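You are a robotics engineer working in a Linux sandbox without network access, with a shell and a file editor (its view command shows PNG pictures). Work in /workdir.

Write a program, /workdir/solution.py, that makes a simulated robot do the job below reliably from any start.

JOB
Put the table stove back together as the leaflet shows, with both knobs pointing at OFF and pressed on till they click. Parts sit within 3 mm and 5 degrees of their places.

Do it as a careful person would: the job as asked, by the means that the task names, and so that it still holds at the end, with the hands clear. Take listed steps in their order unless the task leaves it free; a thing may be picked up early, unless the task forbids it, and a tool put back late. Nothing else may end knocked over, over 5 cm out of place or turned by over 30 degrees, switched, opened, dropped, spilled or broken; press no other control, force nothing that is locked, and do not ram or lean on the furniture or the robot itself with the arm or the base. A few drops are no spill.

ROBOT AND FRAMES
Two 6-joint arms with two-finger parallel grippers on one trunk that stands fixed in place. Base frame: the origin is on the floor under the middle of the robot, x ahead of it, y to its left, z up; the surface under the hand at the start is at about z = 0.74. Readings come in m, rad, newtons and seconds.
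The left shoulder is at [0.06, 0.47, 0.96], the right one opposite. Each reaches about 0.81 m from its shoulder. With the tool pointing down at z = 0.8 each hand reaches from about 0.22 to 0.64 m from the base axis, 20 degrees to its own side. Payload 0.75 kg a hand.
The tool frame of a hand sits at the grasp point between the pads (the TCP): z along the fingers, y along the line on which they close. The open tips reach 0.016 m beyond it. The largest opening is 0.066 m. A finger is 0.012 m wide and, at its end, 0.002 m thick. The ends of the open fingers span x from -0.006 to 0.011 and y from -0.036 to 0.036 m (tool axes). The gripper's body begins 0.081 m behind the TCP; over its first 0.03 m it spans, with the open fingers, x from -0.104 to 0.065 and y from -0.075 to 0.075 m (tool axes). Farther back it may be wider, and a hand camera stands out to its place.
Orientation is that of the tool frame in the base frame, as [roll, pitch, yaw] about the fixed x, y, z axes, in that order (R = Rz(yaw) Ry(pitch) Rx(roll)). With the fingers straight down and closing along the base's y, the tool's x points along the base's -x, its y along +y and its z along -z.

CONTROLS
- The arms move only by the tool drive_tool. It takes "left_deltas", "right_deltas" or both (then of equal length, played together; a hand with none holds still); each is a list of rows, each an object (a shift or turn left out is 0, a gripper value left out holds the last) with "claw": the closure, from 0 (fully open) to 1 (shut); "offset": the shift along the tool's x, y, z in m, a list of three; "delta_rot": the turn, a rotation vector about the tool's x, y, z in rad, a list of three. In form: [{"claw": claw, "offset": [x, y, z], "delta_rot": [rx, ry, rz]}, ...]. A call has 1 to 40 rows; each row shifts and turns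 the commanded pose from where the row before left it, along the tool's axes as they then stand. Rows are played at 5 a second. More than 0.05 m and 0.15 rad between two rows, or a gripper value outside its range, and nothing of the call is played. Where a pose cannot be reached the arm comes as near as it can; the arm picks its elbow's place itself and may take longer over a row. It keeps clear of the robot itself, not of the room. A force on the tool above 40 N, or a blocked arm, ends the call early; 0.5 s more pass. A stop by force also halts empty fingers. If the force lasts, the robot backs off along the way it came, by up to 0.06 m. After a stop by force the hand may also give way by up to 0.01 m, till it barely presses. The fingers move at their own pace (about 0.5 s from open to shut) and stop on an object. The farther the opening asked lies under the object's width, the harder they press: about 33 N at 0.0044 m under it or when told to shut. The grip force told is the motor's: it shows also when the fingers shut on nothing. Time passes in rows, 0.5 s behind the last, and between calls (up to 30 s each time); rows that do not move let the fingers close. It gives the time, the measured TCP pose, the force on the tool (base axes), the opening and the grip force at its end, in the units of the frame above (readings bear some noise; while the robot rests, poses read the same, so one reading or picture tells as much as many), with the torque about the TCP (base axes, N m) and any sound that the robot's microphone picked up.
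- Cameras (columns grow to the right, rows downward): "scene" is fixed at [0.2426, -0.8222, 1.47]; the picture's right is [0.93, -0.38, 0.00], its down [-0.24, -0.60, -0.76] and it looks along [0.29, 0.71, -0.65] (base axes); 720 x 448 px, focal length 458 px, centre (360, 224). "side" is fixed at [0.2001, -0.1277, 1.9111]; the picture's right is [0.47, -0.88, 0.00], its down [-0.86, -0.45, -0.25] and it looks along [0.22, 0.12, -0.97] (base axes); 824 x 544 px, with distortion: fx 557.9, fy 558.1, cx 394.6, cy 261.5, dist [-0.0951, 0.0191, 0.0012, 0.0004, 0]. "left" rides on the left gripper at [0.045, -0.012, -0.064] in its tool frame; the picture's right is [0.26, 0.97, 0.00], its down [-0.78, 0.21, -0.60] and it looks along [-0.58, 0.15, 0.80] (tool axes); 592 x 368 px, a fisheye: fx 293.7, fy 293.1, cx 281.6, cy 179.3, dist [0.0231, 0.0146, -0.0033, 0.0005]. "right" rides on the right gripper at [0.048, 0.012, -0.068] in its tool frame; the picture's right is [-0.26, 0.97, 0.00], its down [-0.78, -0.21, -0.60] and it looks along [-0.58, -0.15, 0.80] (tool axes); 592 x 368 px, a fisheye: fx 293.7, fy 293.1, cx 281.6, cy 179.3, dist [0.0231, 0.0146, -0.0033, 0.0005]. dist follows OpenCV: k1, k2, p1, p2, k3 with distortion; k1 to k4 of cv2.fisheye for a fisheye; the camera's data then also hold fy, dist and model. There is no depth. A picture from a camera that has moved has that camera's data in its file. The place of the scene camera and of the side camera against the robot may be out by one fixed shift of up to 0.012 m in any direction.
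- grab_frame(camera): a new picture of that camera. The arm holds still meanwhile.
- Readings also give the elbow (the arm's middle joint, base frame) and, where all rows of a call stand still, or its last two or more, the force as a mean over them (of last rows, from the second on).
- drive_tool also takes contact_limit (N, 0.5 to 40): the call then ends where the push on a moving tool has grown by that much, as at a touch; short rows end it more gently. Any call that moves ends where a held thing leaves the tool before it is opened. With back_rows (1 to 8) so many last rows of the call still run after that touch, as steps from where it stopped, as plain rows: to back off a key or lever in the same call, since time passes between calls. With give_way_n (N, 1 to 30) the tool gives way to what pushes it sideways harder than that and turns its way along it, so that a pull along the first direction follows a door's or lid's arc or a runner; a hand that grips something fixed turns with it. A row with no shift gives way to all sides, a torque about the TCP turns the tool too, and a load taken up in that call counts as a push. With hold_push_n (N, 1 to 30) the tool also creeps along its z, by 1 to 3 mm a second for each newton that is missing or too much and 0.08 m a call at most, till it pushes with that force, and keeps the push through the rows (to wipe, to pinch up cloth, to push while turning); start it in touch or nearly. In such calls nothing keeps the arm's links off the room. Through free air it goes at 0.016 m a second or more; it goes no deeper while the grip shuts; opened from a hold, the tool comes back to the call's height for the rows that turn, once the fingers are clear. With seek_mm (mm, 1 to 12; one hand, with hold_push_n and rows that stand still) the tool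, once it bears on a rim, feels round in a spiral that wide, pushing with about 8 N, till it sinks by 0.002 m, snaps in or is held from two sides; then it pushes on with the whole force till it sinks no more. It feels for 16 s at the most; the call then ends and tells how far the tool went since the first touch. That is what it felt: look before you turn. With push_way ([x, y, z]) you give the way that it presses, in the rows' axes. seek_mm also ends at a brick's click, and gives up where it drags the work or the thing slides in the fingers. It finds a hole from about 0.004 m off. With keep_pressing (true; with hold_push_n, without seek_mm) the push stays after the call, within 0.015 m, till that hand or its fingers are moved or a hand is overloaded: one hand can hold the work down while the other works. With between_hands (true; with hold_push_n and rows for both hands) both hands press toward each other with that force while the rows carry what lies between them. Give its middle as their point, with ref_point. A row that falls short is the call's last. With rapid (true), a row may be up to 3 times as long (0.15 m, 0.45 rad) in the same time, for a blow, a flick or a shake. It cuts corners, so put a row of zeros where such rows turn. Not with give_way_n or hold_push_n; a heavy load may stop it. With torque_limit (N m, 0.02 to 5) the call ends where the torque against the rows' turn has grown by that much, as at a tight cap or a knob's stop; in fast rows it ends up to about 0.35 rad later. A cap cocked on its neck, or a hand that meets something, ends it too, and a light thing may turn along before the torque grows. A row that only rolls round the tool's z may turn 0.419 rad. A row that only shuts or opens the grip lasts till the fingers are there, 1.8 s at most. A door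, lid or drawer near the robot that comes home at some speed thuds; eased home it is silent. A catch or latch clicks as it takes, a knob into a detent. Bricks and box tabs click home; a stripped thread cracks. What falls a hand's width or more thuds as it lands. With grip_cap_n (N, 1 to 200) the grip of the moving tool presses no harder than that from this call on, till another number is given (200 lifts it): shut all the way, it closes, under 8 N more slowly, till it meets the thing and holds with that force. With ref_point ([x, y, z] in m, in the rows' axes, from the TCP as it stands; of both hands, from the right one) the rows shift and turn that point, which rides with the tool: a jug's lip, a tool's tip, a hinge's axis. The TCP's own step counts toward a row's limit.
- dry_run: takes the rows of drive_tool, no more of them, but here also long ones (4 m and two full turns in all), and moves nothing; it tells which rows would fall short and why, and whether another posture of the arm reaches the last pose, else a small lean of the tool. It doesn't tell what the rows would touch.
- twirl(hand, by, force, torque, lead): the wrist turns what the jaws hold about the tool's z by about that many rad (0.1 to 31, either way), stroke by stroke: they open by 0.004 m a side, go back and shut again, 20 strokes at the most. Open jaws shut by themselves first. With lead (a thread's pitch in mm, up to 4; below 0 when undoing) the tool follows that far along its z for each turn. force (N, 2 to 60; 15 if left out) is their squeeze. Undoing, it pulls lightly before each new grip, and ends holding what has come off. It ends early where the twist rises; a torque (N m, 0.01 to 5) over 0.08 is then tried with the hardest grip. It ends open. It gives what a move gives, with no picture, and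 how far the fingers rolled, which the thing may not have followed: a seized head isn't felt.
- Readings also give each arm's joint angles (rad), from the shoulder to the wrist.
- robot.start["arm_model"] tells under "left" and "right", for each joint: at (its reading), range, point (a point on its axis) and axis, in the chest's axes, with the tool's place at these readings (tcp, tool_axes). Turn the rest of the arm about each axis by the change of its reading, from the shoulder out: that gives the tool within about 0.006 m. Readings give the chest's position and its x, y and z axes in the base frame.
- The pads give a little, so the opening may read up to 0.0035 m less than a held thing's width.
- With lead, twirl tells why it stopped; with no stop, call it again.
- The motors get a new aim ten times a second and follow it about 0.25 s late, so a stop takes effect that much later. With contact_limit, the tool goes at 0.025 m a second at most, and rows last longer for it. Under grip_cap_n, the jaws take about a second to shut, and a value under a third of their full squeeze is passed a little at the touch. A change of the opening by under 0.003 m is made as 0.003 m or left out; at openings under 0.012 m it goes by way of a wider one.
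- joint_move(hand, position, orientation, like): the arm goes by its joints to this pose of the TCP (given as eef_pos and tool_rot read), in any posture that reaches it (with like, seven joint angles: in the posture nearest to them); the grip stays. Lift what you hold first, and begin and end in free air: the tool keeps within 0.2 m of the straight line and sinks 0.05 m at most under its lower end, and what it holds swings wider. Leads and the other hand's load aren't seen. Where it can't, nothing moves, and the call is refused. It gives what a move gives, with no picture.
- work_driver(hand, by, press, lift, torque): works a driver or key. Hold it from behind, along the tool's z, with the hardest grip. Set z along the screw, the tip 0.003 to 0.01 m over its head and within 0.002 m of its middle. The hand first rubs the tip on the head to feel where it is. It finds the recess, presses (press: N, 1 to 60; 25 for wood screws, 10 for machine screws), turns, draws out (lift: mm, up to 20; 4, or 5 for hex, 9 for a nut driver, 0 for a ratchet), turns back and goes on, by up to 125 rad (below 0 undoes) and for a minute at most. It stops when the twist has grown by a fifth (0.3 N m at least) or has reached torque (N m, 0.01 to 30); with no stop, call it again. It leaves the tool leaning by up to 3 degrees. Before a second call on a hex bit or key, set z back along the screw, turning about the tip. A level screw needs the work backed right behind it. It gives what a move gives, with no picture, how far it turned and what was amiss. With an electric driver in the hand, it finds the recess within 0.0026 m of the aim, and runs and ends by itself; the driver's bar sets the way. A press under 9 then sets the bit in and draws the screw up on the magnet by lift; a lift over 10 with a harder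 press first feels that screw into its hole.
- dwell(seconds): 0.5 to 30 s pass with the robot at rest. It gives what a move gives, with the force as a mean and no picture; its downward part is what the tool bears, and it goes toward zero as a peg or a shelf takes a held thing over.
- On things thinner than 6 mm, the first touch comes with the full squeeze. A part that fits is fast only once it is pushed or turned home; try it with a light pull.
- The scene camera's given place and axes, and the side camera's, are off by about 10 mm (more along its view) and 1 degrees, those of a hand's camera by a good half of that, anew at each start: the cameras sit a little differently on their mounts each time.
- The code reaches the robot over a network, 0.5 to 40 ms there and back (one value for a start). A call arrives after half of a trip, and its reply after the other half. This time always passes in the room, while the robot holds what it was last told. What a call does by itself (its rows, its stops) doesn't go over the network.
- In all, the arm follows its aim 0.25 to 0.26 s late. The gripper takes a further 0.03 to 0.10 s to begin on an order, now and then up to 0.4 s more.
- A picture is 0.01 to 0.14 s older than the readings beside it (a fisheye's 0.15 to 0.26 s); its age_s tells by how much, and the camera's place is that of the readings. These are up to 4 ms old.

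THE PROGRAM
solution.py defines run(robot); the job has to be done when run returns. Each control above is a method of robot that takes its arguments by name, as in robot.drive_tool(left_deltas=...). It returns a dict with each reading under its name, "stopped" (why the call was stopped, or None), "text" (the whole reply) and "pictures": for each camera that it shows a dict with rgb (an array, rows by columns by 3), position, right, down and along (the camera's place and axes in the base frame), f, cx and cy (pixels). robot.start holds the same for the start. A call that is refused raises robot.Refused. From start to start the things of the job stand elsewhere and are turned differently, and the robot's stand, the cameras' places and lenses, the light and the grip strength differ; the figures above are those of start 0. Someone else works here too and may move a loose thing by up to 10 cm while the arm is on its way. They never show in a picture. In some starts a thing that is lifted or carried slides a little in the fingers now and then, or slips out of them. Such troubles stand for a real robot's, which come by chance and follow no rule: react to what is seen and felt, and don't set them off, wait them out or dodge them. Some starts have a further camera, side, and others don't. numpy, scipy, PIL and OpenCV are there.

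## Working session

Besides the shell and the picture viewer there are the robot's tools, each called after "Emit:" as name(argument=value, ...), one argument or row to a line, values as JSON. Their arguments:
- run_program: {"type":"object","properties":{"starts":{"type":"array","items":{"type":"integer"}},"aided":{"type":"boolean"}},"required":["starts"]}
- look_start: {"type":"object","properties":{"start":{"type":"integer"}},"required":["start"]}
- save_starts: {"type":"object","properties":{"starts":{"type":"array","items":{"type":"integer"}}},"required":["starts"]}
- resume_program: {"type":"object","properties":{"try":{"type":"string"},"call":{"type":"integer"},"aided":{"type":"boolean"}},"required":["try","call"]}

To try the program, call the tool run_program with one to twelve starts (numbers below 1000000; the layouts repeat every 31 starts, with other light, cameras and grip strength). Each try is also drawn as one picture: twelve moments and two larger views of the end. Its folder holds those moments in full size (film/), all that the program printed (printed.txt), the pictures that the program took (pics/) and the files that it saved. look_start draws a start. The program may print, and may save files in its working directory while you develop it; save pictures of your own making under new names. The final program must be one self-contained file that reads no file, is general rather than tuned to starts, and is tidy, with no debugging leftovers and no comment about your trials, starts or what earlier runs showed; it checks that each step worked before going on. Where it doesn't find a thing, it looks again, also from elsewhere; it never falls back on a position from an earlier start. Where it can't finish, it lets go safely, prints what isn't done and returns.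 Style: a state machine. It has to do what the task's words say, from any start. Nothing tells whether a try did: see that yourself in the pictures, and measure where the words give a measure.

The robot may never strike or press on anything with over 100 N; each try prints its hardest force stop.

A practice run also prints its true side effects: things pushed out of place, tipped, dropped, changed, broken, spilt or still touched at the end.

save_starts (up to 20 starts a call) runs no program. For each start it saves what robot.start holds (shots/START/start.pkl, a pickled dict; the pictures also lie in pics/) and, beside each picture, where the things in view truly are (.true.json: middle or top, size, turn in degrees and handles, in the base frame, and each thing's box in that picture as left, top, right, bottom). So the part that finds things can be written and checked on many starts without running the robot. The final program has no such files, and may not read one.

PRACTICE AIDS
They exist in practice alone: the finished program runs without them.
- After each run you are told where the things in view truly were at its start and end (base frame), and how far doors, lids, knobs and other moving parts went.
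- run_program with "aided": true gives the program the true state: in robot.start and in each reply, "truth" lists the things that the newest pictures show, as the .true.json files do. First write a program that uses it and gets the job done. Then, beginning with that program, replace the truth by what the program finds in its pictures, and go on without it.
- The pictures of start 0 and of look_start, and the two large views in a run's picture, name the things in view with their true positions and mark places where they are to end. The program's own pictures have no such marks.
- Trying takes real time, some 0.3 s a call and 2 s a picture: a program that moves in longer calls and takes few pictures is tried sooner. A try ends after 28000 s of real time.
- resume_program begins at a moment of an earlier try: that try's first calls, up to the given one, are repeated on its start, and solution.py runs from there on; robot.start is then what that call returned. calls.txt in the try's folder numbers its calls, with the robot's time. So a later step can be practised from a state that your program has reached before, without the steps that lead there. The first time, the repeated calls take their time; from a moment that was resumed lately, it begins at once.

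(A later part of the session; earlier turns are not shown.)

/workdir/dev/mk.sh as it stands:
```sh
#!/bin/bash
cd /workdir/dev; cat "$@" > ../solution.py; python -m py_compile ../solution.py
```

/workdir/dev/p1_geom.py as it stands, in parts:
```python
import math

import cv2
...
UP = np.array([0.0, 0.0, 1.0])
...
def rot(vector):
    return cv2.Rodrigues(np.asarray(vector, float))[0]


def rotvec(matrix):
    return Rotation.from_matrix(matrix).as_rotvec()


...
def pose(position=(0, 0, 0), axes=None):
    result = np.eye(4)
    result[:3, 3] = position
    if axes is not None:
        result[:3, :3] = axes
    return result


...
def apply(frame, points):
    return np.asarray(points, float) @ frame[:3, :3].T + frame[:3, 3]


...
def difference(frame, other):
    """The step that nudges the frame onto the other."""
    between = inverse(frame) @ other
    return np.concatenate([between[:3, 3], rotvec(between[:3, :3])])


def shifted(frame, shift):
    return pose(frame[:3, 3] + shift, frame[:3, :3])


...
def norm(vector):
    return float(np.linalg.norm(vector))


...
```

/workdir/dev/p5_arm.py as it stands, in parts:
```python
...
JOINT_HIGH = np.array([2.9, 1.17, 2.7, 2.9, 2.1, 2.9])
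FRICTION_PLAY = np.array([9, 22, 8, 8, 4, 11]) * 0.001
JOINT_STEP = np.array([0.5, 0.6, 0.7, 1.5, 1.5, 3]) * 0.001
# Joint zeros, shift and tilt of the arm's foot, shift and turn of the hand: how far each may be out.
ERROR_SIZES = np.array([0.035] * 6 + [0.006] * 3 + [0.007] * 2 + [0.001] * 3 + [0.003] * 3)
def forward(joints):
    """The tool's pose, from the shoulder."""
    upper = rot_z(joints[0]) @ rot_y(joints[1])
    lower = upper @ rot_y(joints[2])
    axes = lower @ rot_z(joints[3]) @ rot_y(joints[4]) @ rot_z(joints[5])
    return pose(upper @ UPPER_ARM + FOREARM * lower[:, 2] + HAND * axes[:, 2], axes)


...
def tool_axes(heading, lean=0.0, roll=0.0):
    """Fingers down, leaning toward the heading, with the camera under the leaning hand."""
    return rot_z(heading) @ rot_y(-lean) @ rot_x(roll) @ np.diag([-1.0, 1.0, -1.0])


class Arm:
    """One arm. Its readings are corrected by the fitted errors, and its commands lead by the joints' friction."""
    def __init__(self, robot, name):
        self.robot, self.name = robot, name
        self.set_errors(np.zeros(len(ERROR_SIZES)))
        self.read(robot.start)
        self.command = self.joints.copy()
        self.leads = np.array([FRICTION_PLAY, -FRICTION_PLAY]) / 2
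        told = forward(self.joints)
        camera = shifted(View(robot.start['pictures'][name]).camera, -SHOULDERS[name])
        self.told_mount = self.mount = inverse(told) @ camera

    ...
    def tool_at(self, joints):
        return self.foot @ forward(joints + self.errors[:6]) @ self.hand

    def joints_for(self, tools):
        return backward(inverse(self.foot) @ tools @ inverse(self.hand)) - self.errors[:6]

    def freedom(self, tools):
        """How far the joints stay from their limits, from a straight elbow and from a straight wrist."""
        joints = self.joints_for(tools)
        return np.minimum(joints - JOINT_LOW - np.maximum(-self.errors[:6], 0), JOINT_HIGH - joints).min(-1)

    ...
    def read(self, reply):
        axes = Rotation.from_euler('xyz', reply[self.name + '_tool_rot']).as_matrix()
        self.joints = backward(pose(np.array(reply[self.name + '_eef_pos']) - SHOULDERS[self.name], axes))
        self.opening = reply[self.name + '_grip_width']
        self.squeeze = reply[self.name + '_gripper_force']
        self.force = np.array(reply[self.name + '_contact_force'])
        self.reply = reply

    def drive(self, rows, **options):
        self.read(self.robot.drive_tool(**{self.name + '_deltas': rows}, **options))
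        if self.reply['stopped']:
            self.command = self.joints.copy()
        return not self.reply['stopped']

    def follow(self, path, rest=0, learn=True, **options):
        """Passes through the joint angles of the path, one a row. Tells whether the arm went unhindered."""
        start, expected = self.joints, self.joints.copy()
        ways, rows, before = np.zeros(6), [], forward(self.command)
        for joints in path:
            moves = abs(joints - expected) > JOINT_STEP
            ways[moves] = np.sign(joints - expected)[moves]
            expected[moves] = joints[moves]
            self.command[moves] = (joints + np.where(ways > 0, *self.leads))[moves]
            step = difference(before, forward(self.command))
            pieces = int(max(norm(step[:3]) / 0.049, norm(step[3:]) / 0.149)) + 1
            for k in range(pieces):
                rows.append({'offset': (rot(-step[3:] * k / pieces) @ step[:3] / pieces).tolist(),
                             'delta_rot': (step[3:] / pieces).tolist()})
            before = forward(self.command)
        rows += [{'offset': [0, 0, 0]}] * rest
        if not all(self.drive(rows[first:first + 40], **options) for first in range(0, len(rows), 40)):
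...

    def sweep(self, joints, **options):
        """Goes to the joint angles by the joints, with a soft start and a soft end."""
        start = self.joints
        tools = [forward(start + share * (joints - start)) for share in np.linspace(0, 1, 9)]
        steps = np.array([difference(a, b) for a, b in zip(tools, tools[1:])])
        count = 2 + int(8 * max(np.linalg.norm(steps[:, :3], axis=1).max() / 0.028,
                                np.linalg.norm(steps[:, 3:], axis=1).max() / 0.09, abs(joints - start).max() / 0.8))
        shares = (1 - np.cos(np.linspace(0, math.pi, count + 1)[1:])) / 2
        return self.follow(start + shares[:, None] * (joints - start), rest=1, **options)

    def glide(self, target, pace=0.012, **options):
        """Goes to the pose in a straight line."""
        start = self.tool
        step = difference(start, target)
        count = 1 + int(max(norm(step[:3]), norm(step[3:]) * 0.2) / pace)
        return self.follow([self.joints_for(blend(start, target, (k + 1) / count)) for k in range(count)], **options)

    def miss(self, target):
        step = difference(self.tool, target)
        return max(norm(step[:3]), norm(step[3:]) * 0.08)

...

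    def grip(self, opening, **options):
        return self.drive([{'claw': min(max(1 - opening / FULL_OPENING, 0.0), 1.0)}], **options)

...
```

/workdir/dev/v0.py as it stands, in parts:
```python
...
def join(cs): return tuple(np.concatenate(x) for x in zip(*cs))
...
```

Emit:
run_program(
  starts=[0,3],
  aided=true,
)

```text
start 0: the program ran to its end; ended at 156 s after 155 calls; force stops 0; side effects: none; picture: runs/007_start0/film.png
truly, at the start (base frame, m): table stove middle [0.51, 0.0, 0.782], turned -90.0 degrees; drip bowl middle [0.347, 0.428, 0.757], turned 95.0 degrees; pan support middle [0.583, 0.419, 0.767], turned 115.0 degrees; small burner middle [0.328, 0.196, 0.768], turned -175.0 degrees; small burner cap middle [0.281, 0.108, 0.755], turned -98.0 degrees; drip bowl middle [0.37, -0.421, 0.757], turned 103.0 degrees; pan support middle [0.645, -0.341, 0.767], turned -179.0 degrees; large burner middle [0.308, -0.199, 0.768], turned -23.0 degrees; large burner cap middle [0.315, -0.09, 0.755], turned -90.0 degrees; stove knob middle [0.315, 0.031, 0.762], turned -125.0 degrees; stove knob middle [0.315, -0.031, 0.762], turned -55.0 degrees; narrow white board middle [0.315, 0.0, 0.744], turned -90.0 degrees; long grey board middle [0.488, -0.358, 0.744], turned -90.0 degrees
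truly, at the end (base frame, m): table stove middle [0.51, 0.0, 0.782], turned -90.0 degrees; drip bowl middle [0.347, 0.428, 0.757], turned 95.0 degrees; pan support middle [0.583, 0.419, 0.767], turned 115.0 degrees; small burner middle [0.328, 0.196, 0.768], turned -175.0 degrees; small burner cap middle [0.281, 0.108, 0.755], turned -98.0 degrees; drip bowl middle [0.37, -0.421, 0.757], turned 103.0 degrees; pan support middle [0.645, -0.341, 0.767], turned -179.0 degrees; large burner middle [0.308, -0.199, 0.768], turned -23.0 degrees; large burner cap middle [0.315, -0.09, 0.755], turned -90.0 degrees; stove knob middle [0.315, 0.031, 0.762], turned -125.0 degrees; stove knob middle [0.315, -0.031, 0.762], turned -55.0 degrees; long grey board middle [0.488, -0.358, 0.744], turned -90.0 degrees; folded orange t-shirt middle [0.605, -0.575, 0.771], turned -89.0 degrees; folded grey t-shirt middle [0.615, -0.571, 0.75], turned -91.0 degrees; long white board middle [0.462, 0.403, 0.744], turned -97.0 degrees; white cake box right front ear middle [0.361, 0.649, 0.741], turned to -0.0 degrees (shut 90.0, open 0.0)
truly, parts that move: white cake box right front ear turns from 90 (shut) to 0 (open) degrees: -0 at the start, -0 to -0 on the way, -0 at the end; white cake box right side turns from 90 (shut) to 0 (open) degrees: -0 at the start, -0 to -0 on the way, -0 at the end; white cake box inner wall turns from 90 (shut) to 0 (open) degrees: -0 at the start, -0 to -0 on the way, -0 at the end
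[4.4 2.1 2.7 3.7 3.8 1.6 0.7 4.6 1.7 7.8 7.7] [0.2 0.5 1.5] [  8.8  -1.6  21.5  -1.8  -7.9  -0.   -4.9 -27.6   3.2  -0.6 -11.6  -2.8]
[3.8 4.2 2.  1.8 1.6 1.2 0.3 0.3 1.6 2.6 1.1] [-0.1 -0.5 -1. ] [  9.9   5.6   5.  -11.3  -1.6  11.3  -0.  -14.3  -3.7 -16.2  -4.4   2.9]
[4.2 2.7 1.9 1.3 1.8 1.2 1.5 2.9 3.8 2.2 1.9] [0.2 0.4 1.1] [ 5.1 10.2  7.7 -6.5 -0.3  4.5 -8.6 -7.5 -6.  -6.2 -3.3 -6.7]
[5.6 2.1 6.4 0.5 0.9 3.8 2.3 1.5 4.9 2.4 2.7] [1.8 0.7 3.2] [  6.5  -0.8   7.6  -7.4  -6.2   5.7  -5.6 -24.4   2.8 -13.   -5.3  -4. ]
[3.9 2.8 2.6 1.7 0.3 0.4 1.5 2.  0.8 0.6 1.7] [-0.4  0.  -0.2] [  4.8   5.7   6.7  -5.7  -0.6   4.2  -5.  -17.1  -7.2 -15.2  -4.5  -0. ]
[1.2 1.9 2.6 1.9 1.1 1.3 1.7 1.3 1.4 3.  2.5] [ 0.3 -1.   0.7] [  5.    5.   12.4  -1.6  -1.6  10.6  -6.1 -16.7  -3.7  -8.9  -5.6  -7.7]
[2.8 1.8 2.  3.1 1.6 2.2 1.8 3.6 3.1 1.8 1.8] [-0.6  0.7  2. ] [  6.1   3.3   4.   -9.3  -0.8   7.9  -6.7 -19.8  -7.4 -12.2  -5.9  -2.1]
[4.9 1.2 3.2 1.8 1.  1.1 1.  0.5 2.4 2.6 1.6] [-0.  -1.1  0.2] [  7.8   5.6  11.3   4.4   0.8   3.5  -6.9 -17.7   0.1   4.   -9.   -5.8]
[4.9 2.5 2.8 1.5 1.3 1.2 3.6 1.3 0.8 2.8 2.3] [ 0.3 -1.  -0.6] [  6.1  -2.5  12.2 -10.1   0.5  12.   -5.  -28.5   1.4 -15.2  -1.8  -8.8]
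[3.7 3.1 2.  2.3 2.2 3.5 2.3 3.1 0.8 1.4 0.7] [0.5 2.5 2.3] [  7.6   2.9   5.7 -12.8   1.3   7.9  -8.5 -23.5   1.9 -16.3  -2.4  -3.9]
[4.2 2.  1.5 2.6 1.9 2.4 0.9 1.4 1.9 1.2 1.4] [1.6 1.2 1.3] [  6.9   4.8   4.8  -7.6  -5.4   7.4  -7.1 -19.3  -8.9 -13.4  -1.4  -0.3]
[2.1 0.4 1.9 0.9 1.1 1.2 1.3 2.1 4.6 1.5 4.5] [ 0.1 -0.4  1.2] [  5.3   2.3  13.   -2.8  -6.3   4.7  -8.2 -21.8  -1.4  -3.7  -8.   -2.3]
[1.9 3.  0.9 0.6 2.3 1.2 0.4 1.1 1.4 1.8 1.9] [-0.4  1.1  0. ] [  9.7   4.1   4.   -8.1   2.8  11.2  -4.2 -15.1  -9.3 -11.7  -5.1   0.1]
[1.7 0.9 1.6 2.5 0.4 2.2 1.  0.6 0.5 1.8 3.8] [1.3 1.3 1.2] [  5.7   3.    7.6 -13.3  -3.7   9.1  -6.  -15.6  -7.5 -15.4  -5.8   2.4]

start 3: the program ran to its end; ended at 159 s after 155 calls; force stops 0; side effects: none; picture: runs/007_start3/film.png
truly, at the start (base frame, m): table stove middle [0.56, 0.0, 0.782], turned -90.0 degrees; drip bowl middle [0.398, 0.449, 0.757], turned 95.0 degrees; pan support middle [0.594, 0.458, 0.767], turned -95.0 degrees; small burner middle [0.338, 0.235, 0.76], turned -15.0 degrees; small burner cap middle [0.314, 0.14, 0.751], turned -68.0 degrees; drip bowl middle [0.41, -0.365, 0.757], turned -90.0 degrees; pan support middle [0.598, -0.365, 0.767], turned -45.0 degrees; large burner middle [0.368, -0.198, 0.768], turned 88.0 degrees; large burner cap middle [0.365, -0.09, 0.755], turned -90.0 degrees; stove knob middle [0.365, 0.031, 0.762], turned -125.0 degrees; stove knob middle [0.365, -0.031, 0.762], turned -55.0 degrees; narrow white board middle [0.365, 0.0, 0.744], turned -90.0 degrees; long white board middle [0.509, 0.384, 0.744], turned -85.0 degrees; long grey board middle [0.51, -0.365, 0.744], turned -90.0 degrees
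truly, at the end (base frame, m): table stove middle [0.56, 0.0, 0.782], turned -90.0 degrees; drip bowl middle [0.398, 0.449, 0.757], turned 95.0 degrees; pan support middle [0.594, 0.458, 0.767], turned -95.0 degrees; small burner middle [0.338, 0.235, 0.76], turned -15.0 degrees; small burner cap middle [0.314, 0.14, 0.751], turned -68.0 degrees; drip bowl middle [0.41, -0.365, 0.757], turned -90.0 degrees; pan support middle [0.598, -0.365, 0.767], turned -45.0 degrees; large burner middle [0.368, -0.198, 0.768], turned 88.0 degrees; large burner cap middle [0.365, -0.09, 0.755], turned -90.0 degrees; stove knob middle [0.365, 0.031, 0.762], turned -125.0 degrees; stove knob middle [0.365, -0.031, 0.762], turned -55.0 degrees; long grey board middle [0.51, -0.365, 0.744], turned -90.0 degrees; folded orange t-shirt middle [0.655, -0.575, 0.771], turned -89.0 degrees; folded grey t-shirt middle [0.665, -0.571, 0.75], turned -91.0 degrees; narrow white board middle [0.365, 0.0, 0.744], turned -90.0 degrees; long white board middle [0.509, 0.384, 0.744], turned -85.0 degrees
truly, parts that move: white cake box right front ear turns from 90 (shut) to 0 (open) degrees: -0 at the start, -0 to -0 on the way, -0 at the end; white cake box right side turns from 90 (shut) to 0 (open) degrees: -0 at the start, -0 to -0 on the way, -0 at the end
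[4.9 3.6 1.2 1.8 4.1 4.1 3.5 0.4 0.5 1.2 1.9] [1.1 2.2 3.3] [  3.5  -2.1  13.    2.5  -5.6   5.6  -7.3 -30.7  10.8   0.1  -9.6  -5.4]
[4.3 3.1 0.7 0.9 0.8 2.4 2.3 0.5 1.5 1.2 1.9] [0.9 2.2 0.3] [  3.2  11.4   6.5 -14.9   1.5  13.4  -2.  -16.6 -10.2 -13.3  -1.2   6.7]
[4.1 1.5 1.7 1.5 1.  0.5 2.9 1.2 0.4 1.1 0.7] [ 0.1  0.  -0.4] [  5.8  13.4   3.9   3.2   3.8   2.1  -6.4  -9.4 -10.2   0.7  -3.8 -11.2]
[6.3 2.8 2.1 1.6 2.4 3.7 1.1 1.9 3.7 1.1 3.3] [ 0.7 -1.   3.4] [  6.    1.3  12.2  -9.1  -1.6   5.4  -4.  -24.2  -4.9  -8.1 -12.6  -7.1]
[2.1 1.3 3.6 2.1 1.1 1.2 2.7 2.6 2.8 1.  1.9] [-0.9 -0.8 -0.2] [  5.2   7.4   4.6  -4.2  -5.7   5.7  -5.7 -14.   -5.9  -9.2  -8.4   1.4]
[1.9 0.8 2.9 2.7 1.4 2.1 1.2 2.7 1.3 0.8 0.4] [-0.4 -0.1  2. ] [  5.    5.3   7.3  -0.1  -6.8   6.8  -5.4 -17.3  -4.3  -4.3  -6.6 -11.7]
[2.3 1.2 0.5 1.7 1.4 2.9 2.6 1.7 1.5 0.6 3.3] [0.1 0.4 2.9] [  5.7   2.1   4.1  -9.6  -9.5   7.4  -3.3 -16.   -2.2 -12.1  -4.2   3. ]
[2.8 1.6 1.4 0.9 0.9 1.  1.5 2.  0.6 2.7 2.3] [-0.   0.8  0.6] [ 3.5 13.   1.8  8.2  2.6  0.1 -4.1 -8.9 -6.5  1.7 -0.6 -7.2]
[6.3 3.  0.9 0.6 0.8 3.4 2.2 2.2 2.2 1.8 2.3] [-0.8  3.   1.4] [  7.4  -3.5  10.9  -7.3 -10.5   7.7  -6.8 -29.5   2.6 -13.5  -8.2  -2. ]
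[5.1 1.2 3.1 2.1 1.9 2.9 1.2 3.9 2.  2.6 1.7] [-0.1  1.2  2.6] [  2.9   7.3   7.6  -3.2  -8.1  13.6  -7.2 -20.4  -1.5 -14.   -4.  -15. ]
[1.8 2.2 0.9 1.2 0.4 1.4 2.8 1.6 1.5 0.7 1.2] [-0.1 -0.2  1.4] [  6.1  10.1   9.8 -10.3   4.1  14.2  -1.2 -20.7  -6.6 -16.4  -8.    1.7]
[2.5 1.8 0.7 1.6 1.1 2.  3.8 1.2 1.8 1.3 2. ] [ 0.6 -1.7 -1. ] [  3.5  10.4   2.8   2.1  -3.8  15.8  -3.5 -13.2  -8.8  -9.5  -7.8  -8.6]
[1.9 3.1 1.3 1.3 2.  2.1 1.7 1.3 1.5 2.6 2.4] [1.8 0.8 0.6] [  9.    6.    5.8 -11.4  -3.9   9.4  -2.2 -17.5   0.2 -13.8  -5.6   0.2]
[1.8 1.  1.3 1.3 0.8 0.9 2.3 1.5 1.7 1.3 1.2] [-0.1  0.6 -0.7] [  8.    8.4   3.6 -17.    1.5  17.1  -3.  -14.2  -6.9 -17.7  -2.5   5.5]
```

```bash
cd /workdir; python - <<'E'
import pickle,numpy as np
np.set_printoptions(suppress=True,precision=1,linewidth=170,formatter={'float':lambda v:f'{v:6.1f}'})
L=pickle.load(open('runs/007_start0/log.pkl','rb'))
for n,k,t,q,c in L[:32]:
    if k==0: print()
    print(n,k,'q-t',(q-t)*1000,'c-t',(c-t)*1000)
F=pickle.load(open('runs/006_start0/fine.pkl','rb'))
for j in range(6):
    r=[f for f in F if f[0]=='right' and f[1]==j]; jj=[0,1,3,4,5,6][j]
    print(j,' '.join(f"{f[2]*5}:{(f[4][jj]-r[0][3][j]+0.005)*1000:.0f}" for f in r))
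E
sed -n 1,12p runs/007_start0/calls.txt | cut -c1-250
```

```text
0 0 q-t [   0.3    2.1    2.7   -3.1   -6.1   -2.4] c-t [  -5.5  -36.1   39.0   -4.0  -25.1   -5.5]
0 1 q-t [  -1.6   -3.2   10.0    1.2    2.3   -3.7] c-t [  -5.5  -38.2   28.3    1.5  -14.9   -5.5]
0 2 q-t [  -0.8   -0.7   -9.8   -0.9    4.4    5.4] c-t [   3.5  -16.2   18.4    1.5  -18.9    5.4]
0 3 q-t [  -1.6    0.5   10.9    0.4   -7.4   -2.8] c-t [   4.2  -15.5   36.3    1.5  -23.3   -5.6]

1 0 q-t [  -1.6    0.6    7.2   -0.1    5.5   -4.3] c-t [  -4.9   11.0   -8.2  -20.0    6.8   -0.8]
1 1 q-t [  -1.0    0.3    1.2   -7.3    1.8    2.7] c-t [   4.3  -11.0  -15.4  -20.0    2.8   11.5]
1 2 q-t [  -1.6   -0.4   -4.3    0.7    1.6    3.8] c-t [   5.3  -11.0  -16.6  -12.0    1.0   11.5]
1 3 q-t [  -0.4    0.1   -2.2    1.4   -3.9   -2.4] c-t [   6.9  -11.0   -0.2  -12.0   -0.7    0.5]

2 0 q-t [   2.1    1.9    3.6    7.3   -8.4    6.0] c-t [  -3.4   14.3    8.4    3.7   -6.4   11.3]
2 1 q-t [   1.0    1.9    3.6   -0.9   -2.6    1.5] c-t [  -5.5   -7.7    0.4   -4.3   -2.4   -2.4]
2 2 q-t [  -0.6   -0.7    4.4   -4.8   -3.6   -0.4] c-t [  -6.5   -9.6   -3.2   -4.3    0.2   -2.4]
2 3 q-t [  -0.9    2.2    1.7   -4.4    1.6   -1.8] c-t [   5.6   12.4   -7.6   -3.6    3.8   -2.4]

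3 0 q-t [  -2.3    7.8  -11.5    0.7    5.2   -3.3] c-t [   2.4  -18.9   -6.0   -6.5  -12.1   -6.7]
3 1 q-t [  -2.7   -3.1   -7.9    4.2   -7.3   -3.3] c-t [   4.7  -26.7    1.3   -6.5  -17.2    6.8]
3 2 q-t [   1.9   -1.1    1.1   -7.5   -1.5    6.3] c-t [   7.4    3.1    9.3  -15.0   -8.1   10.1]
3 3 q-t [   0.6    3.8   -7.8   -1.8    4.1    0.6] c-t [  -6.6    4.2   -6.7   -7.0   -8.1   -4.2]

4 0 q-t [   2.9   -2.8    3.0    9.5   -6.6   -7.7] c-t [  -5.9    3.0   12.3    5.5  -10.5  -11.9]
4 1 q-t [  -2.1    1.5    3.8    7.7    1.3   -7.2] c-t [  -8.7    5.8    4.3   -2.5   -6.5   -0.9]
4 2 q-t [  -2.3   -3.3    3.4   -0.9   -7.8   -0.8] c-t [   3.1  -19.0    0.5  -10.2   -6.5    6.3]
4 3 q-t [   1.3   -1.4    2.8   -3.3   -4.1    6.2] c-t [   5.4    4.3   -2.9  -10.2   -7.7    6.3]

5 0 q-t [  -0.7   -0.3   -1.4   12.3   -3.2   -0.5] c-t [  -5.8  -19.4    3.3    4.4   -7.5    4.2]
5 1 q-t [  -1.4    0.1   -4.3   -7.4    3.0    0.5] c-t [   3.2  -19.4    4.7  -15.9   -3.5    4.2]
5 2 q-t [  -0.4   -1.6   -2.1   -4.5    1.7    2.6] c-t [   4.6  -19.4    9.0   -7.9   -4.3    4.2]
5 3 q-t [   0.3   -2.4    3.3    2.3   -8.2    4.0] c-t [   4.6    2.6   11.1   -3.5   -6.0    4.2]

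6 0 q-t [  -2.3    1.3    2.2    1.6    0.8   -5.2] c-t [  -6.7  -20.8   -5.4  -18.3   -4.8    6.6]
6 1 q-t [  -2.8    1.1   -3.6   -4.6    3.3    8.0] c-t [   2.3  -22.1   -7.5  -19.9   -4.8   11.8]
6 2 q-t [  -2.0   -3.5   -2.0    4.7   -1.8   -6.7] c-t [   5.1  -23.2    2.6  -10.3   -3.3   -4.4]
6 3 q-t [  -1.3    0.9    0.1    3.3    7.5   -8.4] c-t [   7.0    1.2    4.6  -15.3    0.7    3.7]

7 0 q-t [   4.8   -0.4    0.1   -5.1    1.9   10.8] c-t [   9.2    3.0   13.3    3.1   -0.8   13.2]
7 1 q-t [   4.1    0.5    3.1    6.7   -4.6    7.3] c-t [   0.2    3.0   13.3    8.1   -5.7    2.2]
7 2 q-t [   3.1    0.8    3.9   -4.2   -1.2   -1.1] c-t [  -3.9    3.0    5.3   -4.9   -1.7   -5.1]
7 3 q-t [   2.4   -1.8    3.4   -6.5    0.2   -0.8] c-t [  -6.9  -19.0    1.4    1.5   -1.7   -5.1]
0 5:8 10:8 15:8 20:15 25:20 30:22 35:29 40:34 35:34 30:34 25:32 20:23 15:22 10:15 5:10 0:3 -5:-1 -10:-6 -15:-11 -20:-15 -15:-17 -10:-17 -5:-13 0:-6
1 5:2 10:4 15:9 20:18 25:23 30:23 35:29 40:37 35:37 30:37 25:37 20:37 15:37 10:34 5:29 0:25 -5:18 -10:16 -15:4 -20:1 -15:-1 -10:-1 -5:-1 0:-1
2 5:-3 10:-0 15:5 20:9 25:16 30:18 35:23 40:28 35:28 30:28 25:25 20:21 15:9 10:7 5:4 0:-5 -5:-7 -10:-7 -15:-19 -20:-21 -15:-21 -10:-21 -5:-15 0:-14
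3 5:4 10:12 15:12 20:16 25:24 30:31 35:31 40:40 35:40 30:33 25:33 20:26 15:26 10:17 5:12 0:12 -5:5 -10:-3 -15:-9 -20:-17 -15:-17 -10:-10 -5:-3 0:-2
4 5:12 10:12 15:15 20:19 25:24 30:28 35:36 40:40 35:45 30:35 25:35 20:26 15:26 10:19 5:7 0:7 -5:0 -10:-2 -15:-13 -20:-13 -15:-13 -10:-6 -5:-6 0:-2
5 5:1 10:6 15:11 20:15 25:20 30:24 35:29 40:34 35:34 30:34 25:31 20:31 15:17 10:17 5:17 0:3 -5:3 -10:-1 -15:-2 -20:-15 -15:-15 -10:-15 -5:-13 0:-13
1 4.0 s drive_tool
2 7.1 s drive_tool
3 7.8 s drive_tool
4 8.5 s drive_tool
5 9.6 s drive_tool
6 10.7 s drive_tool
7 12.0 s drive_tool
8 12.7 s drive_tool
9 13.4 s drive_tool
10 14.1 s drive_tool
11 14.8 s drive_tool
12 15.6 s drive_tool
```

```bash
cd /workdir/dev; cat > ex5.py <<'E'
import pickle
def run(robot):
    rng=np.random.default_rng(1)
    L,R=Arm(robot,'left'),Arm(robot,'right')
    L.sweep(L.joints_for(pose([0.3,0.45,1.05],tool_axes(0))))
    a=R; log=[]
    def raw(cmds):
        rows=[]; before=forward(a.command)
        for c in cmds:
            st=difference(before,forward(c)); before=forward(c); rows.append({'offset':st[:3].tolist(),'delta_rot':st[3:].tolist()})
        a.command=cmds[-1].copy(); a.drive(rows,rapid=False)
    for T in (pose([.58,-.12,.9],tool_axes(.6,.35)),pose([.42,-.05,.88],tool_axes(.7,0.1))):
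        a.sweep(a.joints_for(T)); c0=a.joints_for(T)
        for n in range(70):
            d=rng.choice([-1,1],6); s=rng.choice([8,14,20,30],6)*.001; m=rng.random(6)<0.5
            c=np.where(m,c0+rng.normal(0,.002,6),a.command); b=np.where(m,c-d*(s+FRICTION_PLAY),c); q0=a.joints
            if norm(difference(forward(b),forward(c))[:3])>0.049 or norm(difference(forward(b),forward(a.command))[:3])>0.049: continue
            raw([b]); q1=a.joints; raw([c]); q2=a.joints; f=a.force; a.read(robot.dwell(seconds=0.5))
            log.append((T[0,3],m,d,s,q0,b,q1,c,q2,a.joints,f))
    pickle.dump(log,open('log.pkl','wb'))
E
./mk.sh p1_geom.py p2_shape.py p3_view.py p4_things.py p5_arm.py ex5.py
```

```text
(no output)
```

Emit:
run_program(
  starts=[3],
  aided=true,
)

```text
start 3: the program ran to its end; ended at 369 s after 423 calls; force stops 0; side effects: none; picture: runs/008_start3/film.png
truly, at the start (base frame, m): table stove middle [0.56, 0.0, 0.782], turned -90.0 degrees; drip bowl middle [0.398, 0.449, 0.757], turned 95.0 degrees; pan support middle [0.594, 0.458, 0.767], turned -95.0 degrees; small burner middle [0.338, 0.235, 0.76], turned -15.0 degrees; small burner cap middle [0.314, 0.14, 0.751], turned -68.0 degrees; drip bowl middle [0.41, -0.365, 0.757], turned -90.0 degrees; pan support middle [0.598, -0.365, 0.767], turned -45.0 degrees; large burner middle [0.368, -0.198, 0.768], turned 88.0 degrees; large burner cap middle [0.365, -0.09, 0.755], turned -90.0 degrees; stove knob middle [0.365, 0.031, 0.762], turned -125.0 degrees; stove knob middle [0.365, -0.031, 0.762], turned -55.0 degrees; narrow white board middle [0.365, 0.0, 0.744], turned -90.0 degrees; long white board middle [0.509, 0.384, 0.744], turned -85.0 degrees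; long grey board middle [0.51, -0.365, 0.744], turned -90.0 degrees
truly, at the end (base frame, m): table stove middle [0.56, 0.0, 0.782], turned -90.0 degrees; drip bowl middle [0.398, 0.449, 0.757], turned 95.0 degrees; pan support middle [0.594, 0.458, 0.767], turned -95.0 degrees; small burner middle [0.338, 0.235, 0.76], turned -15.0 degrees; small burner cap middle [0.314, 0.14, 0.751], turned -68.0 degrees; drip bowl middle [0.41, -0.365, 0.757], turned -90.0 degrees; pan support middle [0.598, -0.365, 0.767], turned -45.0 degrees; large burner middle [0.368, -0.198, 0.768], turned 88.0 degrees; large burner cap middle [0.365, -0.09, 0.755], turned -90.0 degrees; stove knob middle [0.365, 0.031, 0.762], turned -125.0 degrees; stove knob middle [0.365, -0.031, 0.762], turned -55.0 degrees; narrow white board middle [0.365, 0.0, 0.744], turned -90.0 degrees; long grey board middle [0.51, -0.365, 0.744], turned -90.0 degrees; long white board middle [0.509, 0.384, 0.744], turned -85.0 degrees; white cake box right front ear middle [0.411, 0.649, 0.741], turned to -0.0 degrees (shut 90.0, open 0.0); stove leaflet middle [0.815, 0.015, 0.873], turned -91.0 degrees
truly, parts that move: white cake box right front ear turns from 90 (shut) to 0 (open) degrees: -0 at the start, -0 to -0 on the way, -0 at the end; white cake box right side turns from 90 (shut) to 0 (open) degrees: -0 at the start, -0 to -0 on the way, -0 at the end
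```

```bash
cd /workdir; python - <<'E'
import pickle,numpy as np,glob
L=pickle.load(open(sorted(glob.glob('runs/*/log.pkl'))[-1],'rb'))
for x in (.58,.42):
    R=[l for l in L if abs(l[0]-x)<.01]; m,d,s,q0,b,q1,c,q2,q3,f=[np.array(v) for v in list(zip(*R))[1:]]
    for j in range(6):
        o=f'J{j+1} idle {(q3-q0)[~m[:,j],j].std()*1e3:.1f} creep {(q3-q2)[:,j].std()*1e3:.1f} '
        for dd in (1,-1):
            k=m[:,j]&(d[:,j]==dd); mv=(q2-q1)[k,j]*1e3; lag=(c-q3)[k,j]*1e3; i=np.argsort(abs(mv))
            o+='\n     '+' '.join(f'{a:.0f}:{b:.1f}' for a,b in zip(mv[i],lag[i]))
        print(o)
E
```

```text
J1 idle 0.7 creep 0.7 
     16:5.9 17:6.0 18:2.7 18:-1.4 21:0.3 23:2.2 24:1.8 26:0.6 29:-0.7 30:0.0 36:0.3
     -8:-4.5 -8:-3.6 -9:-8.0 -12:-4.1 -13:-1.2 -15:1.2 -18:-3.9 -20:3.2 -20:-1.1 -21:-3.3 -23:-2.8 -25:-4.2 -28:-3.0 -28:0.6 -29:-0.9 -38:0.2 -38:-0.4 -40:0.7 -44:5.4
J2 idle 4.8 creep 1.7 
     -0:-6.0 0:1.0 -0:-8.4 -1:-2.4 2:3.5 -2:-5.7 2:-7.1 -3:-6.7 4:-11.0 5:-7.3 7:-5.2 8:-7.8 8:-8.0 13:-6.0 17:2.9 20:0.6 20:-7.8 21:-2.1 22:-8.3 23:1.6 33:-3.5
     0:-39.8 1:-27.6 2:-21.8 2:-35.6 -3:-29.5 3:-29.2 -3:-45.7 -9:-47.6 -13:-48.2 -13:-31.8 -14:-33.2 -17:-38.4 -18:-36.7 -19:-43.2 -20:-24.6
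J3 idle 5.5 creep 2.7 
     -0:23.0 1:11.5 -4:43.5 5:33.8 8:25.4 8:28.0 9:8.9 9:21.0 10:10.0 10:21.3 12:42.8 13:32.7 15:18.7 15:19.9 16:2.7 21:24.1 21:25.9 25:7.4 26:21.6 27:19.7 29:16.1 31:12.4
     -1:11.7 -2:10.9 -5:18.1 -6:11.6 -7:-1.3 -8:9.3 -15:22.4 -20:18.7 -20:11.4 -22:17.7 -25:13.7 -26:38.7 -27:14.7 -30:2.4 -32:22.0 -38:38.6
J4 idle 3.2 creep 1.5 
     6:-4.5 10:-6.7 12:-2.0 13:-1.3 13:-4.8 15:-1.9 16:-5.3 21:-4.7 23:-3.9 25:-5.9 25:-5.7 32:-4.4 33:-4.7
     -8:-9.0 -10:-5.4 -12:-7.4 -13:-7.2 -14:-6.9 -15:-11.0 -16:-8.4 -20:-8.1 -21:-5.1 -24:-5.9 -24:-12.4 -27:-5.6 -28:-12.5 -29:-7.3 -29:-10.2 -32:-8.4 -35:-3.3
J5 idle 10.2 creep 2.4 
     3:-3.3 3:-9.3 3:-1.9 3:-8.2 5:-6.0 9:-11.2 11:-8.4 13:-10.3 13:-5.7 14:-15.8 18:-20.1 19:-12.0 20:-8.5 22:-22.5 24:-2.5 25:-20.0 28:-24.2 28:-8.6 29:-16.5 33:-12.9 43:-30.4
     1:-32.6 -6:-10.0 -6:-19.8 -7:-18.7 -7:-6.8 -13:-18.6 -14:-21.5 -15:-16.9 -17:-19.7 -18:-5.7 -19:-18.5 -20:-21.0 -22:-28.3 -23:-15.1 -26:-23.1 -29:-26.3
J6 idle 2.6 creep 1.5 
     1:8.7 11:9.8 15:0.7 17:9.2 19:-3.0 20:8.3 21:10.7 23:6.3 24:5.7 27:2.6 27:8.3 31:3.2 32:1.4
     -3:-5.5 -5:-10.7 -8:-11.6 -8:-4.6 -10:-5.2 -10:-4.5 -11:-9.3 -12:-13.0 -12:-5.3 -14:0.5 -15:-5.8 -16:-5.1 -16:-3.1 -19:-3.6 -21:-3.0 -24:-9.3 -25:-9.0 -27:-5.1 -27:-5.4 -29:-0.0 -30:-2.7 -31:1.4 -32:-3.1 -34:1.6
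J1 idle 0.4 creep 0.6 
     5:2.2 8:5.4 8:0.7 10:1.3 15:1.2 16:2.5 16:3.6 18:1.0 19:-1.0 19:3.0 20:-0.7 21:-1.3 22:3.6 24:0.2 24:1.9 27:2.1 31:1.6 36:-0.8 42:-3.9
     -2:-5.7 -8:-4.4 -9:-4.7 -10:-2.6 -11:-5.5 -12:-1.0 -12:-2.8 -12:-4.7 -14:-1.6 -14:-6.1 -14:-2.6 -17:-4.4 -18:-3.5 -25:-1.6 -27:1.5 -29:-1.3 -31:-3.6 -34:-3.1 -36:-2.9 -36:-2.0 -36:-0.4 -37:-1.0 -37:-1.7 -44:2.5
J2 idle 2.5 creep 1.1 
     2:-2.9 -3:3.3 5:-1.1 6:8.7 7:-0.4 9:-12.6 9:2.5 9:1.0 10:-3.3 10:-6.2 11:-0.6 13:-7.1 16:5.9 21:-1.7 21:5.8 21:-7.5 23:-2.1 30:-6.8
     -0:-23.7 -1:-31.0 2:-27.1 -2:-29.8 -3:-29.7 -4:-33.1 -4:-24.5 -5:-23.0 -6:-30.5 -7:-24.8 -8:-31.0 -9:-28.7 -9:-23.3 -15:-34.8 -17:-31.5 -24:-26.1
J3 idle 5.5 creep 2.2 
     0:38.1 0:30.2 0:24.9 -1:15.3 1:15.4 3:20.1 -4:31.7 6:19.4 8:15.9 9:16.6 11:28.0 13:31.3 14:11.8 23:20.2 24:27.4
     0:9.3 -1:-6.1 -1:10.9 1:3.5 -1:-0.5 -2:2.0 -2:-4.7 2:7.6 2:-6.7 -5:12.3 -7:9.2 -8:14.0 -9:-12.4 -10:-0.5 -11:5.3 -15:15.9 -15:-4.5 -17:11.9 -18:6.9 -19:5.3 -21:23.0 -21:7.5 -22:0.2 -22:2.7 -23:3.1 -24:1.1 -25:17.1 -29:0.8 -32:11.4
J4 idle 3.0 creep 1.1 
     6:6.8 10:6.1 10:2.7 14:6.3 15:3.4 16:2.8 18:1.1 18:4.5 18:2.2 19:4.0 20:5.5 20:3.0 20:4.2 21:4.6 22:-0.0 24:2.9 29:5.0 30:2.7 33:5.2 34:3.6
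     -7:-0.3 -7:-3.7 -9:-1.9 -14:0.2 -16:-0.3 -16:1.2 -16:-3.7 -16:3.2 -18:-3.5 -19:-2.7 -19:-2.4 -20:-3.7 -23:-0.4 -25:0.8 -28:0.2 -28:-0.8 -29:-0.5 -31:-1.1 -33:0.5
J5 idle 6.3 creep 2.5 
     3:-10.7 4:-6.8 6:-10.5 11:-6.0 12:-16.8 13:-2.0 14:-4.4 14:-11.4 14:-10.1 16:-7.9 16:-8.1 17:-7.0 22:-8.7 24:-3.9 28:-17.8 32:-13.9
     -9:-12.7 -11:-14.3 -12:-9.7 -12:-8.3 -12:-2.7 -13:-9.6 -14:-12.2 -14:-6.5 -15:-8.7 -15:-3.3 -16:-15.6 -16:-21.7 -18:-14.1 -20:-4.4 -21:-9.2 -25:-7.2 -29:-6.3
J6 idle 4.9 creep 1.0 
     4:3.2 4:6.6 5:8.8 7:7.9 9:3.9 11:9.2 12:4.7 12:3.0 13:11.6 13:4.3 20:0.7 22:0.5 22:7.2 22:12.8 26:13.0 27:5.8 28:2.7 30:4.1 30:1.7 31:0.5
     -3:-11.6 -5:-11.1 -8:-9.2 -8:-9.3 -8:-8.8 -9:-8.1 -9:-7.8 -10:-13.9 -10:-3.7 -11:-4.4 -12:-1.0 -12:-10.5 -14:-6.9 -16:-11.4 -17:-8.4 -19:-5.2 -29:-6.1 -32:-5.3
```

```bash
cd /workdir/dev; python - <<'E'
s=open('p5_arm.py').read()
s=s.replace('''FRICTION_PLAY = np.array([9, 22, 8, 8, 4, 11]) * 0.001
JOINT_STEP = np.array([0.5, 0.6, 0.7, 1.5, 1.5, 3]) * 0.001
''','''# Friction: the idle way of a joint's command when it reverses, and the least jump that the joint makes.
JOINT_PLAY = np.array([9, 21, 9, 1, 0, 6]) * 0.001
JOINT_JUMP = np.array([2.5, 4, 6, 7, 7, 9]) * 0.001
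''')
s=s.replace("        self.leads = np.array([FRICTION_PLAY, -FRICTION_PLAY]) / 2\n","        self.ways = np.zeros(6)\n")
a=s.index("    def drive(self"); b=s.index("    def sweep(self")
s=s[:a]+'''    def drive(self, rows, **options):
        self.read(self.robot.drive_tool(**{self.name + '_deltas': rows}, **options))
        if self.reply['stopped']:
            self.command, self.ways = self.joints.copy(), np.zeros(6)
        return not self.reply['stopped']

    def follow(self, path, **options):
        """Passes through the joint angles of the path, one a row. Tells whether the arm went unhindered."""
        expected, rows = self.joints.copy(), []
        for joints in path:
            moves = abs(joints - expected) > 0.6 * JOINT_JUMP
            ways = np.where(moves, np.sign(joints - expected), self.ways)
            command = self.command + moves * (joints - expected) + (ways - self.ways) * JOINT_PLAY / 2
            step = difference(forward(self.command), forward(command))
            pieces = int(max(norm(step[:3]) / 0.049, norm(step[3:]) / 0.149)) + 1
            rows += [{'offset': (rot(-step[3:] * k / pieces) @ step[:3] / pieces).tolist(),
                      'delta_rot': (step[3:] / pieces).tolist()} for k in range(pieces)]
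            self.command, self.ways, expected = command, ways, np.where(moves, joints, expected)
        rows.append({'offset': [0, 0, 0]})
        return all(self.drive(rows[first:first + 40], **options) for first in range(0, len(rows), 40))

'''+s[b:]
s=s.replace("(joints - start), rest=1, **options)","(joints - start), **options)")
a=s.index("    def miss(self"); b=s.index("    def grip(self")
s=s[:a]+'''    def miss(self, target, point, joints):
        """How far a point of the tool lies from its target, and how far the tool is turned from it."""
        tool = self.tool_at(joints)
        return np.concatenate([apply(target, point) - apply(tool, point), rotvec(target[:3, :3] @ tool[:3, :3].T)])

    def settle(self, target, point, slack, tries=10):
        """Corrects the pose in free air, by the joints whose jumps suit best, till it is within the slack."""
        for _ in range(tries):
            miss = self.miss(target, point, self.joints) / slack
            if norm(miss) < 1:
                return True
            gains = np.stack([miss - self.miss(target, point, self.joints + 1e-4 * e) / slack for e in np.eye(6)], 1) / 1e-4
            scatter = ((gains * JOINT_JUMP * 0.4) ** 2).sum(0)
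            best, choice = miss @ miss, None
            for used in np.array(list(itertools.product((0, 1), repeat=6))[1:], bool):
                turns = np.zeros(6)
                turns[used] = np.linalg.solve(gains[:, used].T @ gains[:, used] + 100 * np.eye(used.sum()), gains[:, used].T @ miss)
                turns = np.sign(turns) * np.maximum(abs(turns), JOINT_JUMP)
                left = norm(miss - gains @ turns) ** 2 + scatter[used].sum()
                if left < best:
                    best, choice = left, turns
            if choice is None or not self.follow(self.joints + np.array([[0.6], [1]]) * choice):
                break
            LOG.append((np.round(choice*1000,1),np.round(self.miss(target,point,self.joints)*1000,1)))
        return norm(self.miss(target, point, self.joints) / slack) < 2

'''+s[b:]
open('p5_arm.py','w').write(s)
s=open('p1_geom.py').read()
open('p1_geom.py','w').write(s.replace("import math\n","import itertools\nimport math\n",1))
E
cat > ex4.py <<'E'
import pickle
LOG=[]
def run(robot):
    np.set_printoptions(suppress=True,precision=1,linewidth=170)
    rng=np.random.default_rng(1)
    L,R=Arm(robot,'left'),Arm(robot,'right')
    L.sweep(L.joints_for(pose([0.3,0.45,1.05],tool_axes(0))))
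    a=R; log=[]; slack=np.array([.7,.7,2,20,20,25])*.001; P=np.array([0,0,.015])
    for n in range(14):
        while True:
            T=pose([rng.uniform(.3,.6),rng.uniform(-.35,0),rng.uniform(.88,.9)],tool_axes(rng.uniform(0,1.),rng.uniform(0,.5)))
            if a.freedom(T)>0.15 and a.freedom(shifted(T,0.04*UP))>0.1: break
        a.sweep(a.joints_for(shifted(T,0.05*UP))); a.glide(T); m0=a.miss(T,P,a.joints)*1000
        k=len(LOG); a.settle(T,P,slack); m1=a.miss(T,P,a.joints)*1000
        q=a.joints+[0,.015,0,0,0,0]; T2=a.tool_at(q); a.follow(a.joints+np.array([[.33],[.66],[1]])*(q-a.joints)); m2=a.miss(T2,P,a.joints)*1000
        T3=shifted(a.tool,-.01*UP); a.glide(T3,.003); m3=a.miss(T3,P,a.joints)*1000
        print(m0[:3],len(LOG)-k,m1,m2[:3],m3[:3]); LOG.append(None)
    pickle.dump(LOG,open('log.pkl','wb'))
E
./mk.sh p1_geom.py p2_shape.py p3_view.py p4_things.py p5_arm.py ex4.py
```

```text
(no output)
```

Emit:
run_program(
  starts=[3],
  aided=true,
)

```text
start 3: the program ran to its end; ended at 165 s after 106 calls; force stops 0; side effects: none; picture: runs/009_start3/film.png
truly, at the start (base frame, m): table stove middle [0.56, 0.0, 0.782], turned -90.0 degrees; drip bowl middle [0.398, 0.449, 0.757], turned 95.0 degrees; pan support middle [0.594, 0.458, 0.767], turned -95.0 degrees; small burner middle [0.338, 0.235, 0.76], turned -15.0 degrees; small burner cap middle [0.314, 0.14, 0.751], turned -68.0 degrees; drip bowl middle [0.41, -0.365, 0.757], turned -90.0 degrees; pan support middle [0.598, -0.365, 0.767], turned -45.0 degrees; large burner middle [0.368, -0.198, 0.768], turned 88.0 degrees; large burner cap middle [0.365, -0.09, 0.755], turned -90.0 degrees; stove knob middle [0.365, 0.031, 0.762], turned -125.0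 degrees; stove knob middle [0.365, -0.031, 0.762], turned -55.0 degrees; narrow white board middle [0.365, 0.0, 0.744], turned -90.0 degrees; long white board middle [0.509, 0.384, 0.744], turned -85.0 degrees; long grey board middle [0.51, -0.365, 0.744], turned -90.0 degrees
truly, at the end (base frame, m): table stove middle [0.56, 0.0, 0.782], turned -90.0 degrees; drip bowl middle [0.398, 0.449, 0.757], turned 95.0 degrees; pan support middle [0.594, 0.458, 0.767], turned -95.0 degrees; small burner middle [0.338, 0.235, 0.76], turned -15.0 degrees; small burner cap middle [0.314, 0.14, 0.751], turned -68.0 degrees; drip bowl middle [0.41, -0.365, 0.757], turned -90.0 degrees; pan support middle [0.598, -0.365, 0.767], turned -45.0 degrees; large burner middle [0.368, -0.198, 0.768], turned 88.0 degrees; large burner cap middle [0.365, -0.09, 0.755], turned -90.0 degrees; stove knob middle [0.365, 0.031, 0.762], turned -125.0 degrees; stove knob middle [0.365, -0.031, 0.762], turned -55.0 degrees; long grey board middle [0.51, -0.365, 0.744], turned -90.0 degrees; narrow white board middle [0.365, 0.0, 0.744], turned -90.0 degrees; long white board middle [0.509, 0.384, 0.744], turned -85.0 degrees; white cake box right front ear middle [0.411, 0.649, 0.741], turned to -0.0 degrees (shut 90.0, open 0.0); folded orange t-shirt middle [0.655, -0.575, 0.771], turned -89.0 degrees
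truly, parts that move: white cake box right front ear turns from 90 (shut) to 0 (open) degrees: -0 at the start, -0 to -0 on the way, -0 at the end; white cake box right side turns from 90 (shut) to 0 (open) degrees: -0 at the start, -0 to -0 on the way, -0 at the end
[0.5 1.  1.6] 1 [-1.   0.1  0.3 -4.   4.8  1.3] [ 0.4  2.5 -1. ] [-1.1 -1.2 -2.9]
[ 0.  -0.2 -4.5] 5 [-0.2 -0.4  1.1 -2.1 -3.4  2. ] [ 0.3  0.9 -2.3] [-0.6 -0.6 -2.5]
[-0.6 -0.3 -4.6] 4 [-0.   0.8  1.   2.2 -0.   0.1] [-1.9 -0.1 -6. ] [0.2 0.2 0.3]
[ 1.  -1.  -0.5] 9 [ 0.7  0.3 -0.1  4.1  2.7 -3.5] [-0.5 -0.2 -0.8] [-0.2 -0.7 -0.5]
[-0.6 -0.5 -1.7] 1 [ 0.5 -0.2 -0.2 -0.4 -5.7 -2.4] [ 0.2 -0.1  0.2] [-1.  -0.4 -0.6]
[-0.8  0.1 -2.2] 5 [ 0.6  0.5 -0.7 -3.6 -8.7 -2.5] [-1.8 -1.7 -3.9] [-0.9 -0.8 -2.3]
[ 0.8 -1.4 -0.4] 1 [ 0.4 -0.3  0.2 -3.4 -5.5 -3.9] [0.5 0.5 0.1] [-1.   0.2  0.4]
[-0.5 -1.2 -2.2] 2 [-0.4  0.5  1.2 -0.  -3.6  2.7] [-0.   0.7 -0.5] [-1.3 -0.4 -1.3]
[-1.  -0.  -3.9] 1 [-0.2 -0.2  0.3 -7.4 -2.9  6. ] [0.1 0.5 2.2] [ 0.2 -1.7 -0.7]
[0.2 1.3 0.4] 3 [ 0.2 -0.4  0.4  1.5 12.5  5.8] [0.7 0.3 0.5] [-0.4 -1.2 -1.9]
[1.  2.7 4.2] 7 [-0.2  0.  -1.  -3.5  1.2 -0.4] [-0.4  0.1 -1.4] [1.1 1.1 1.3]
[ 0.5 -0.8 -0.5] 1 [0.2 0.3 0.4 0.2 1.9 2.3] [-0.3  1.7  0.8] [-0.8 -1.8 -1.6]
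[ 1.5 -2.1  1.6] 1 [ 0.  -0.1 -0.9  1.   6.5 -2.4] [0.6 1.4 2.2] [-1.1  0.5 -0.9]
[-1.9 -0.3 -1. ] 8 [-0.3 -0.5  1.   5.  -0.4  1.1] [ 1.5 -1.2 -0.1] [-0.7 -0.4 -1.1]
```

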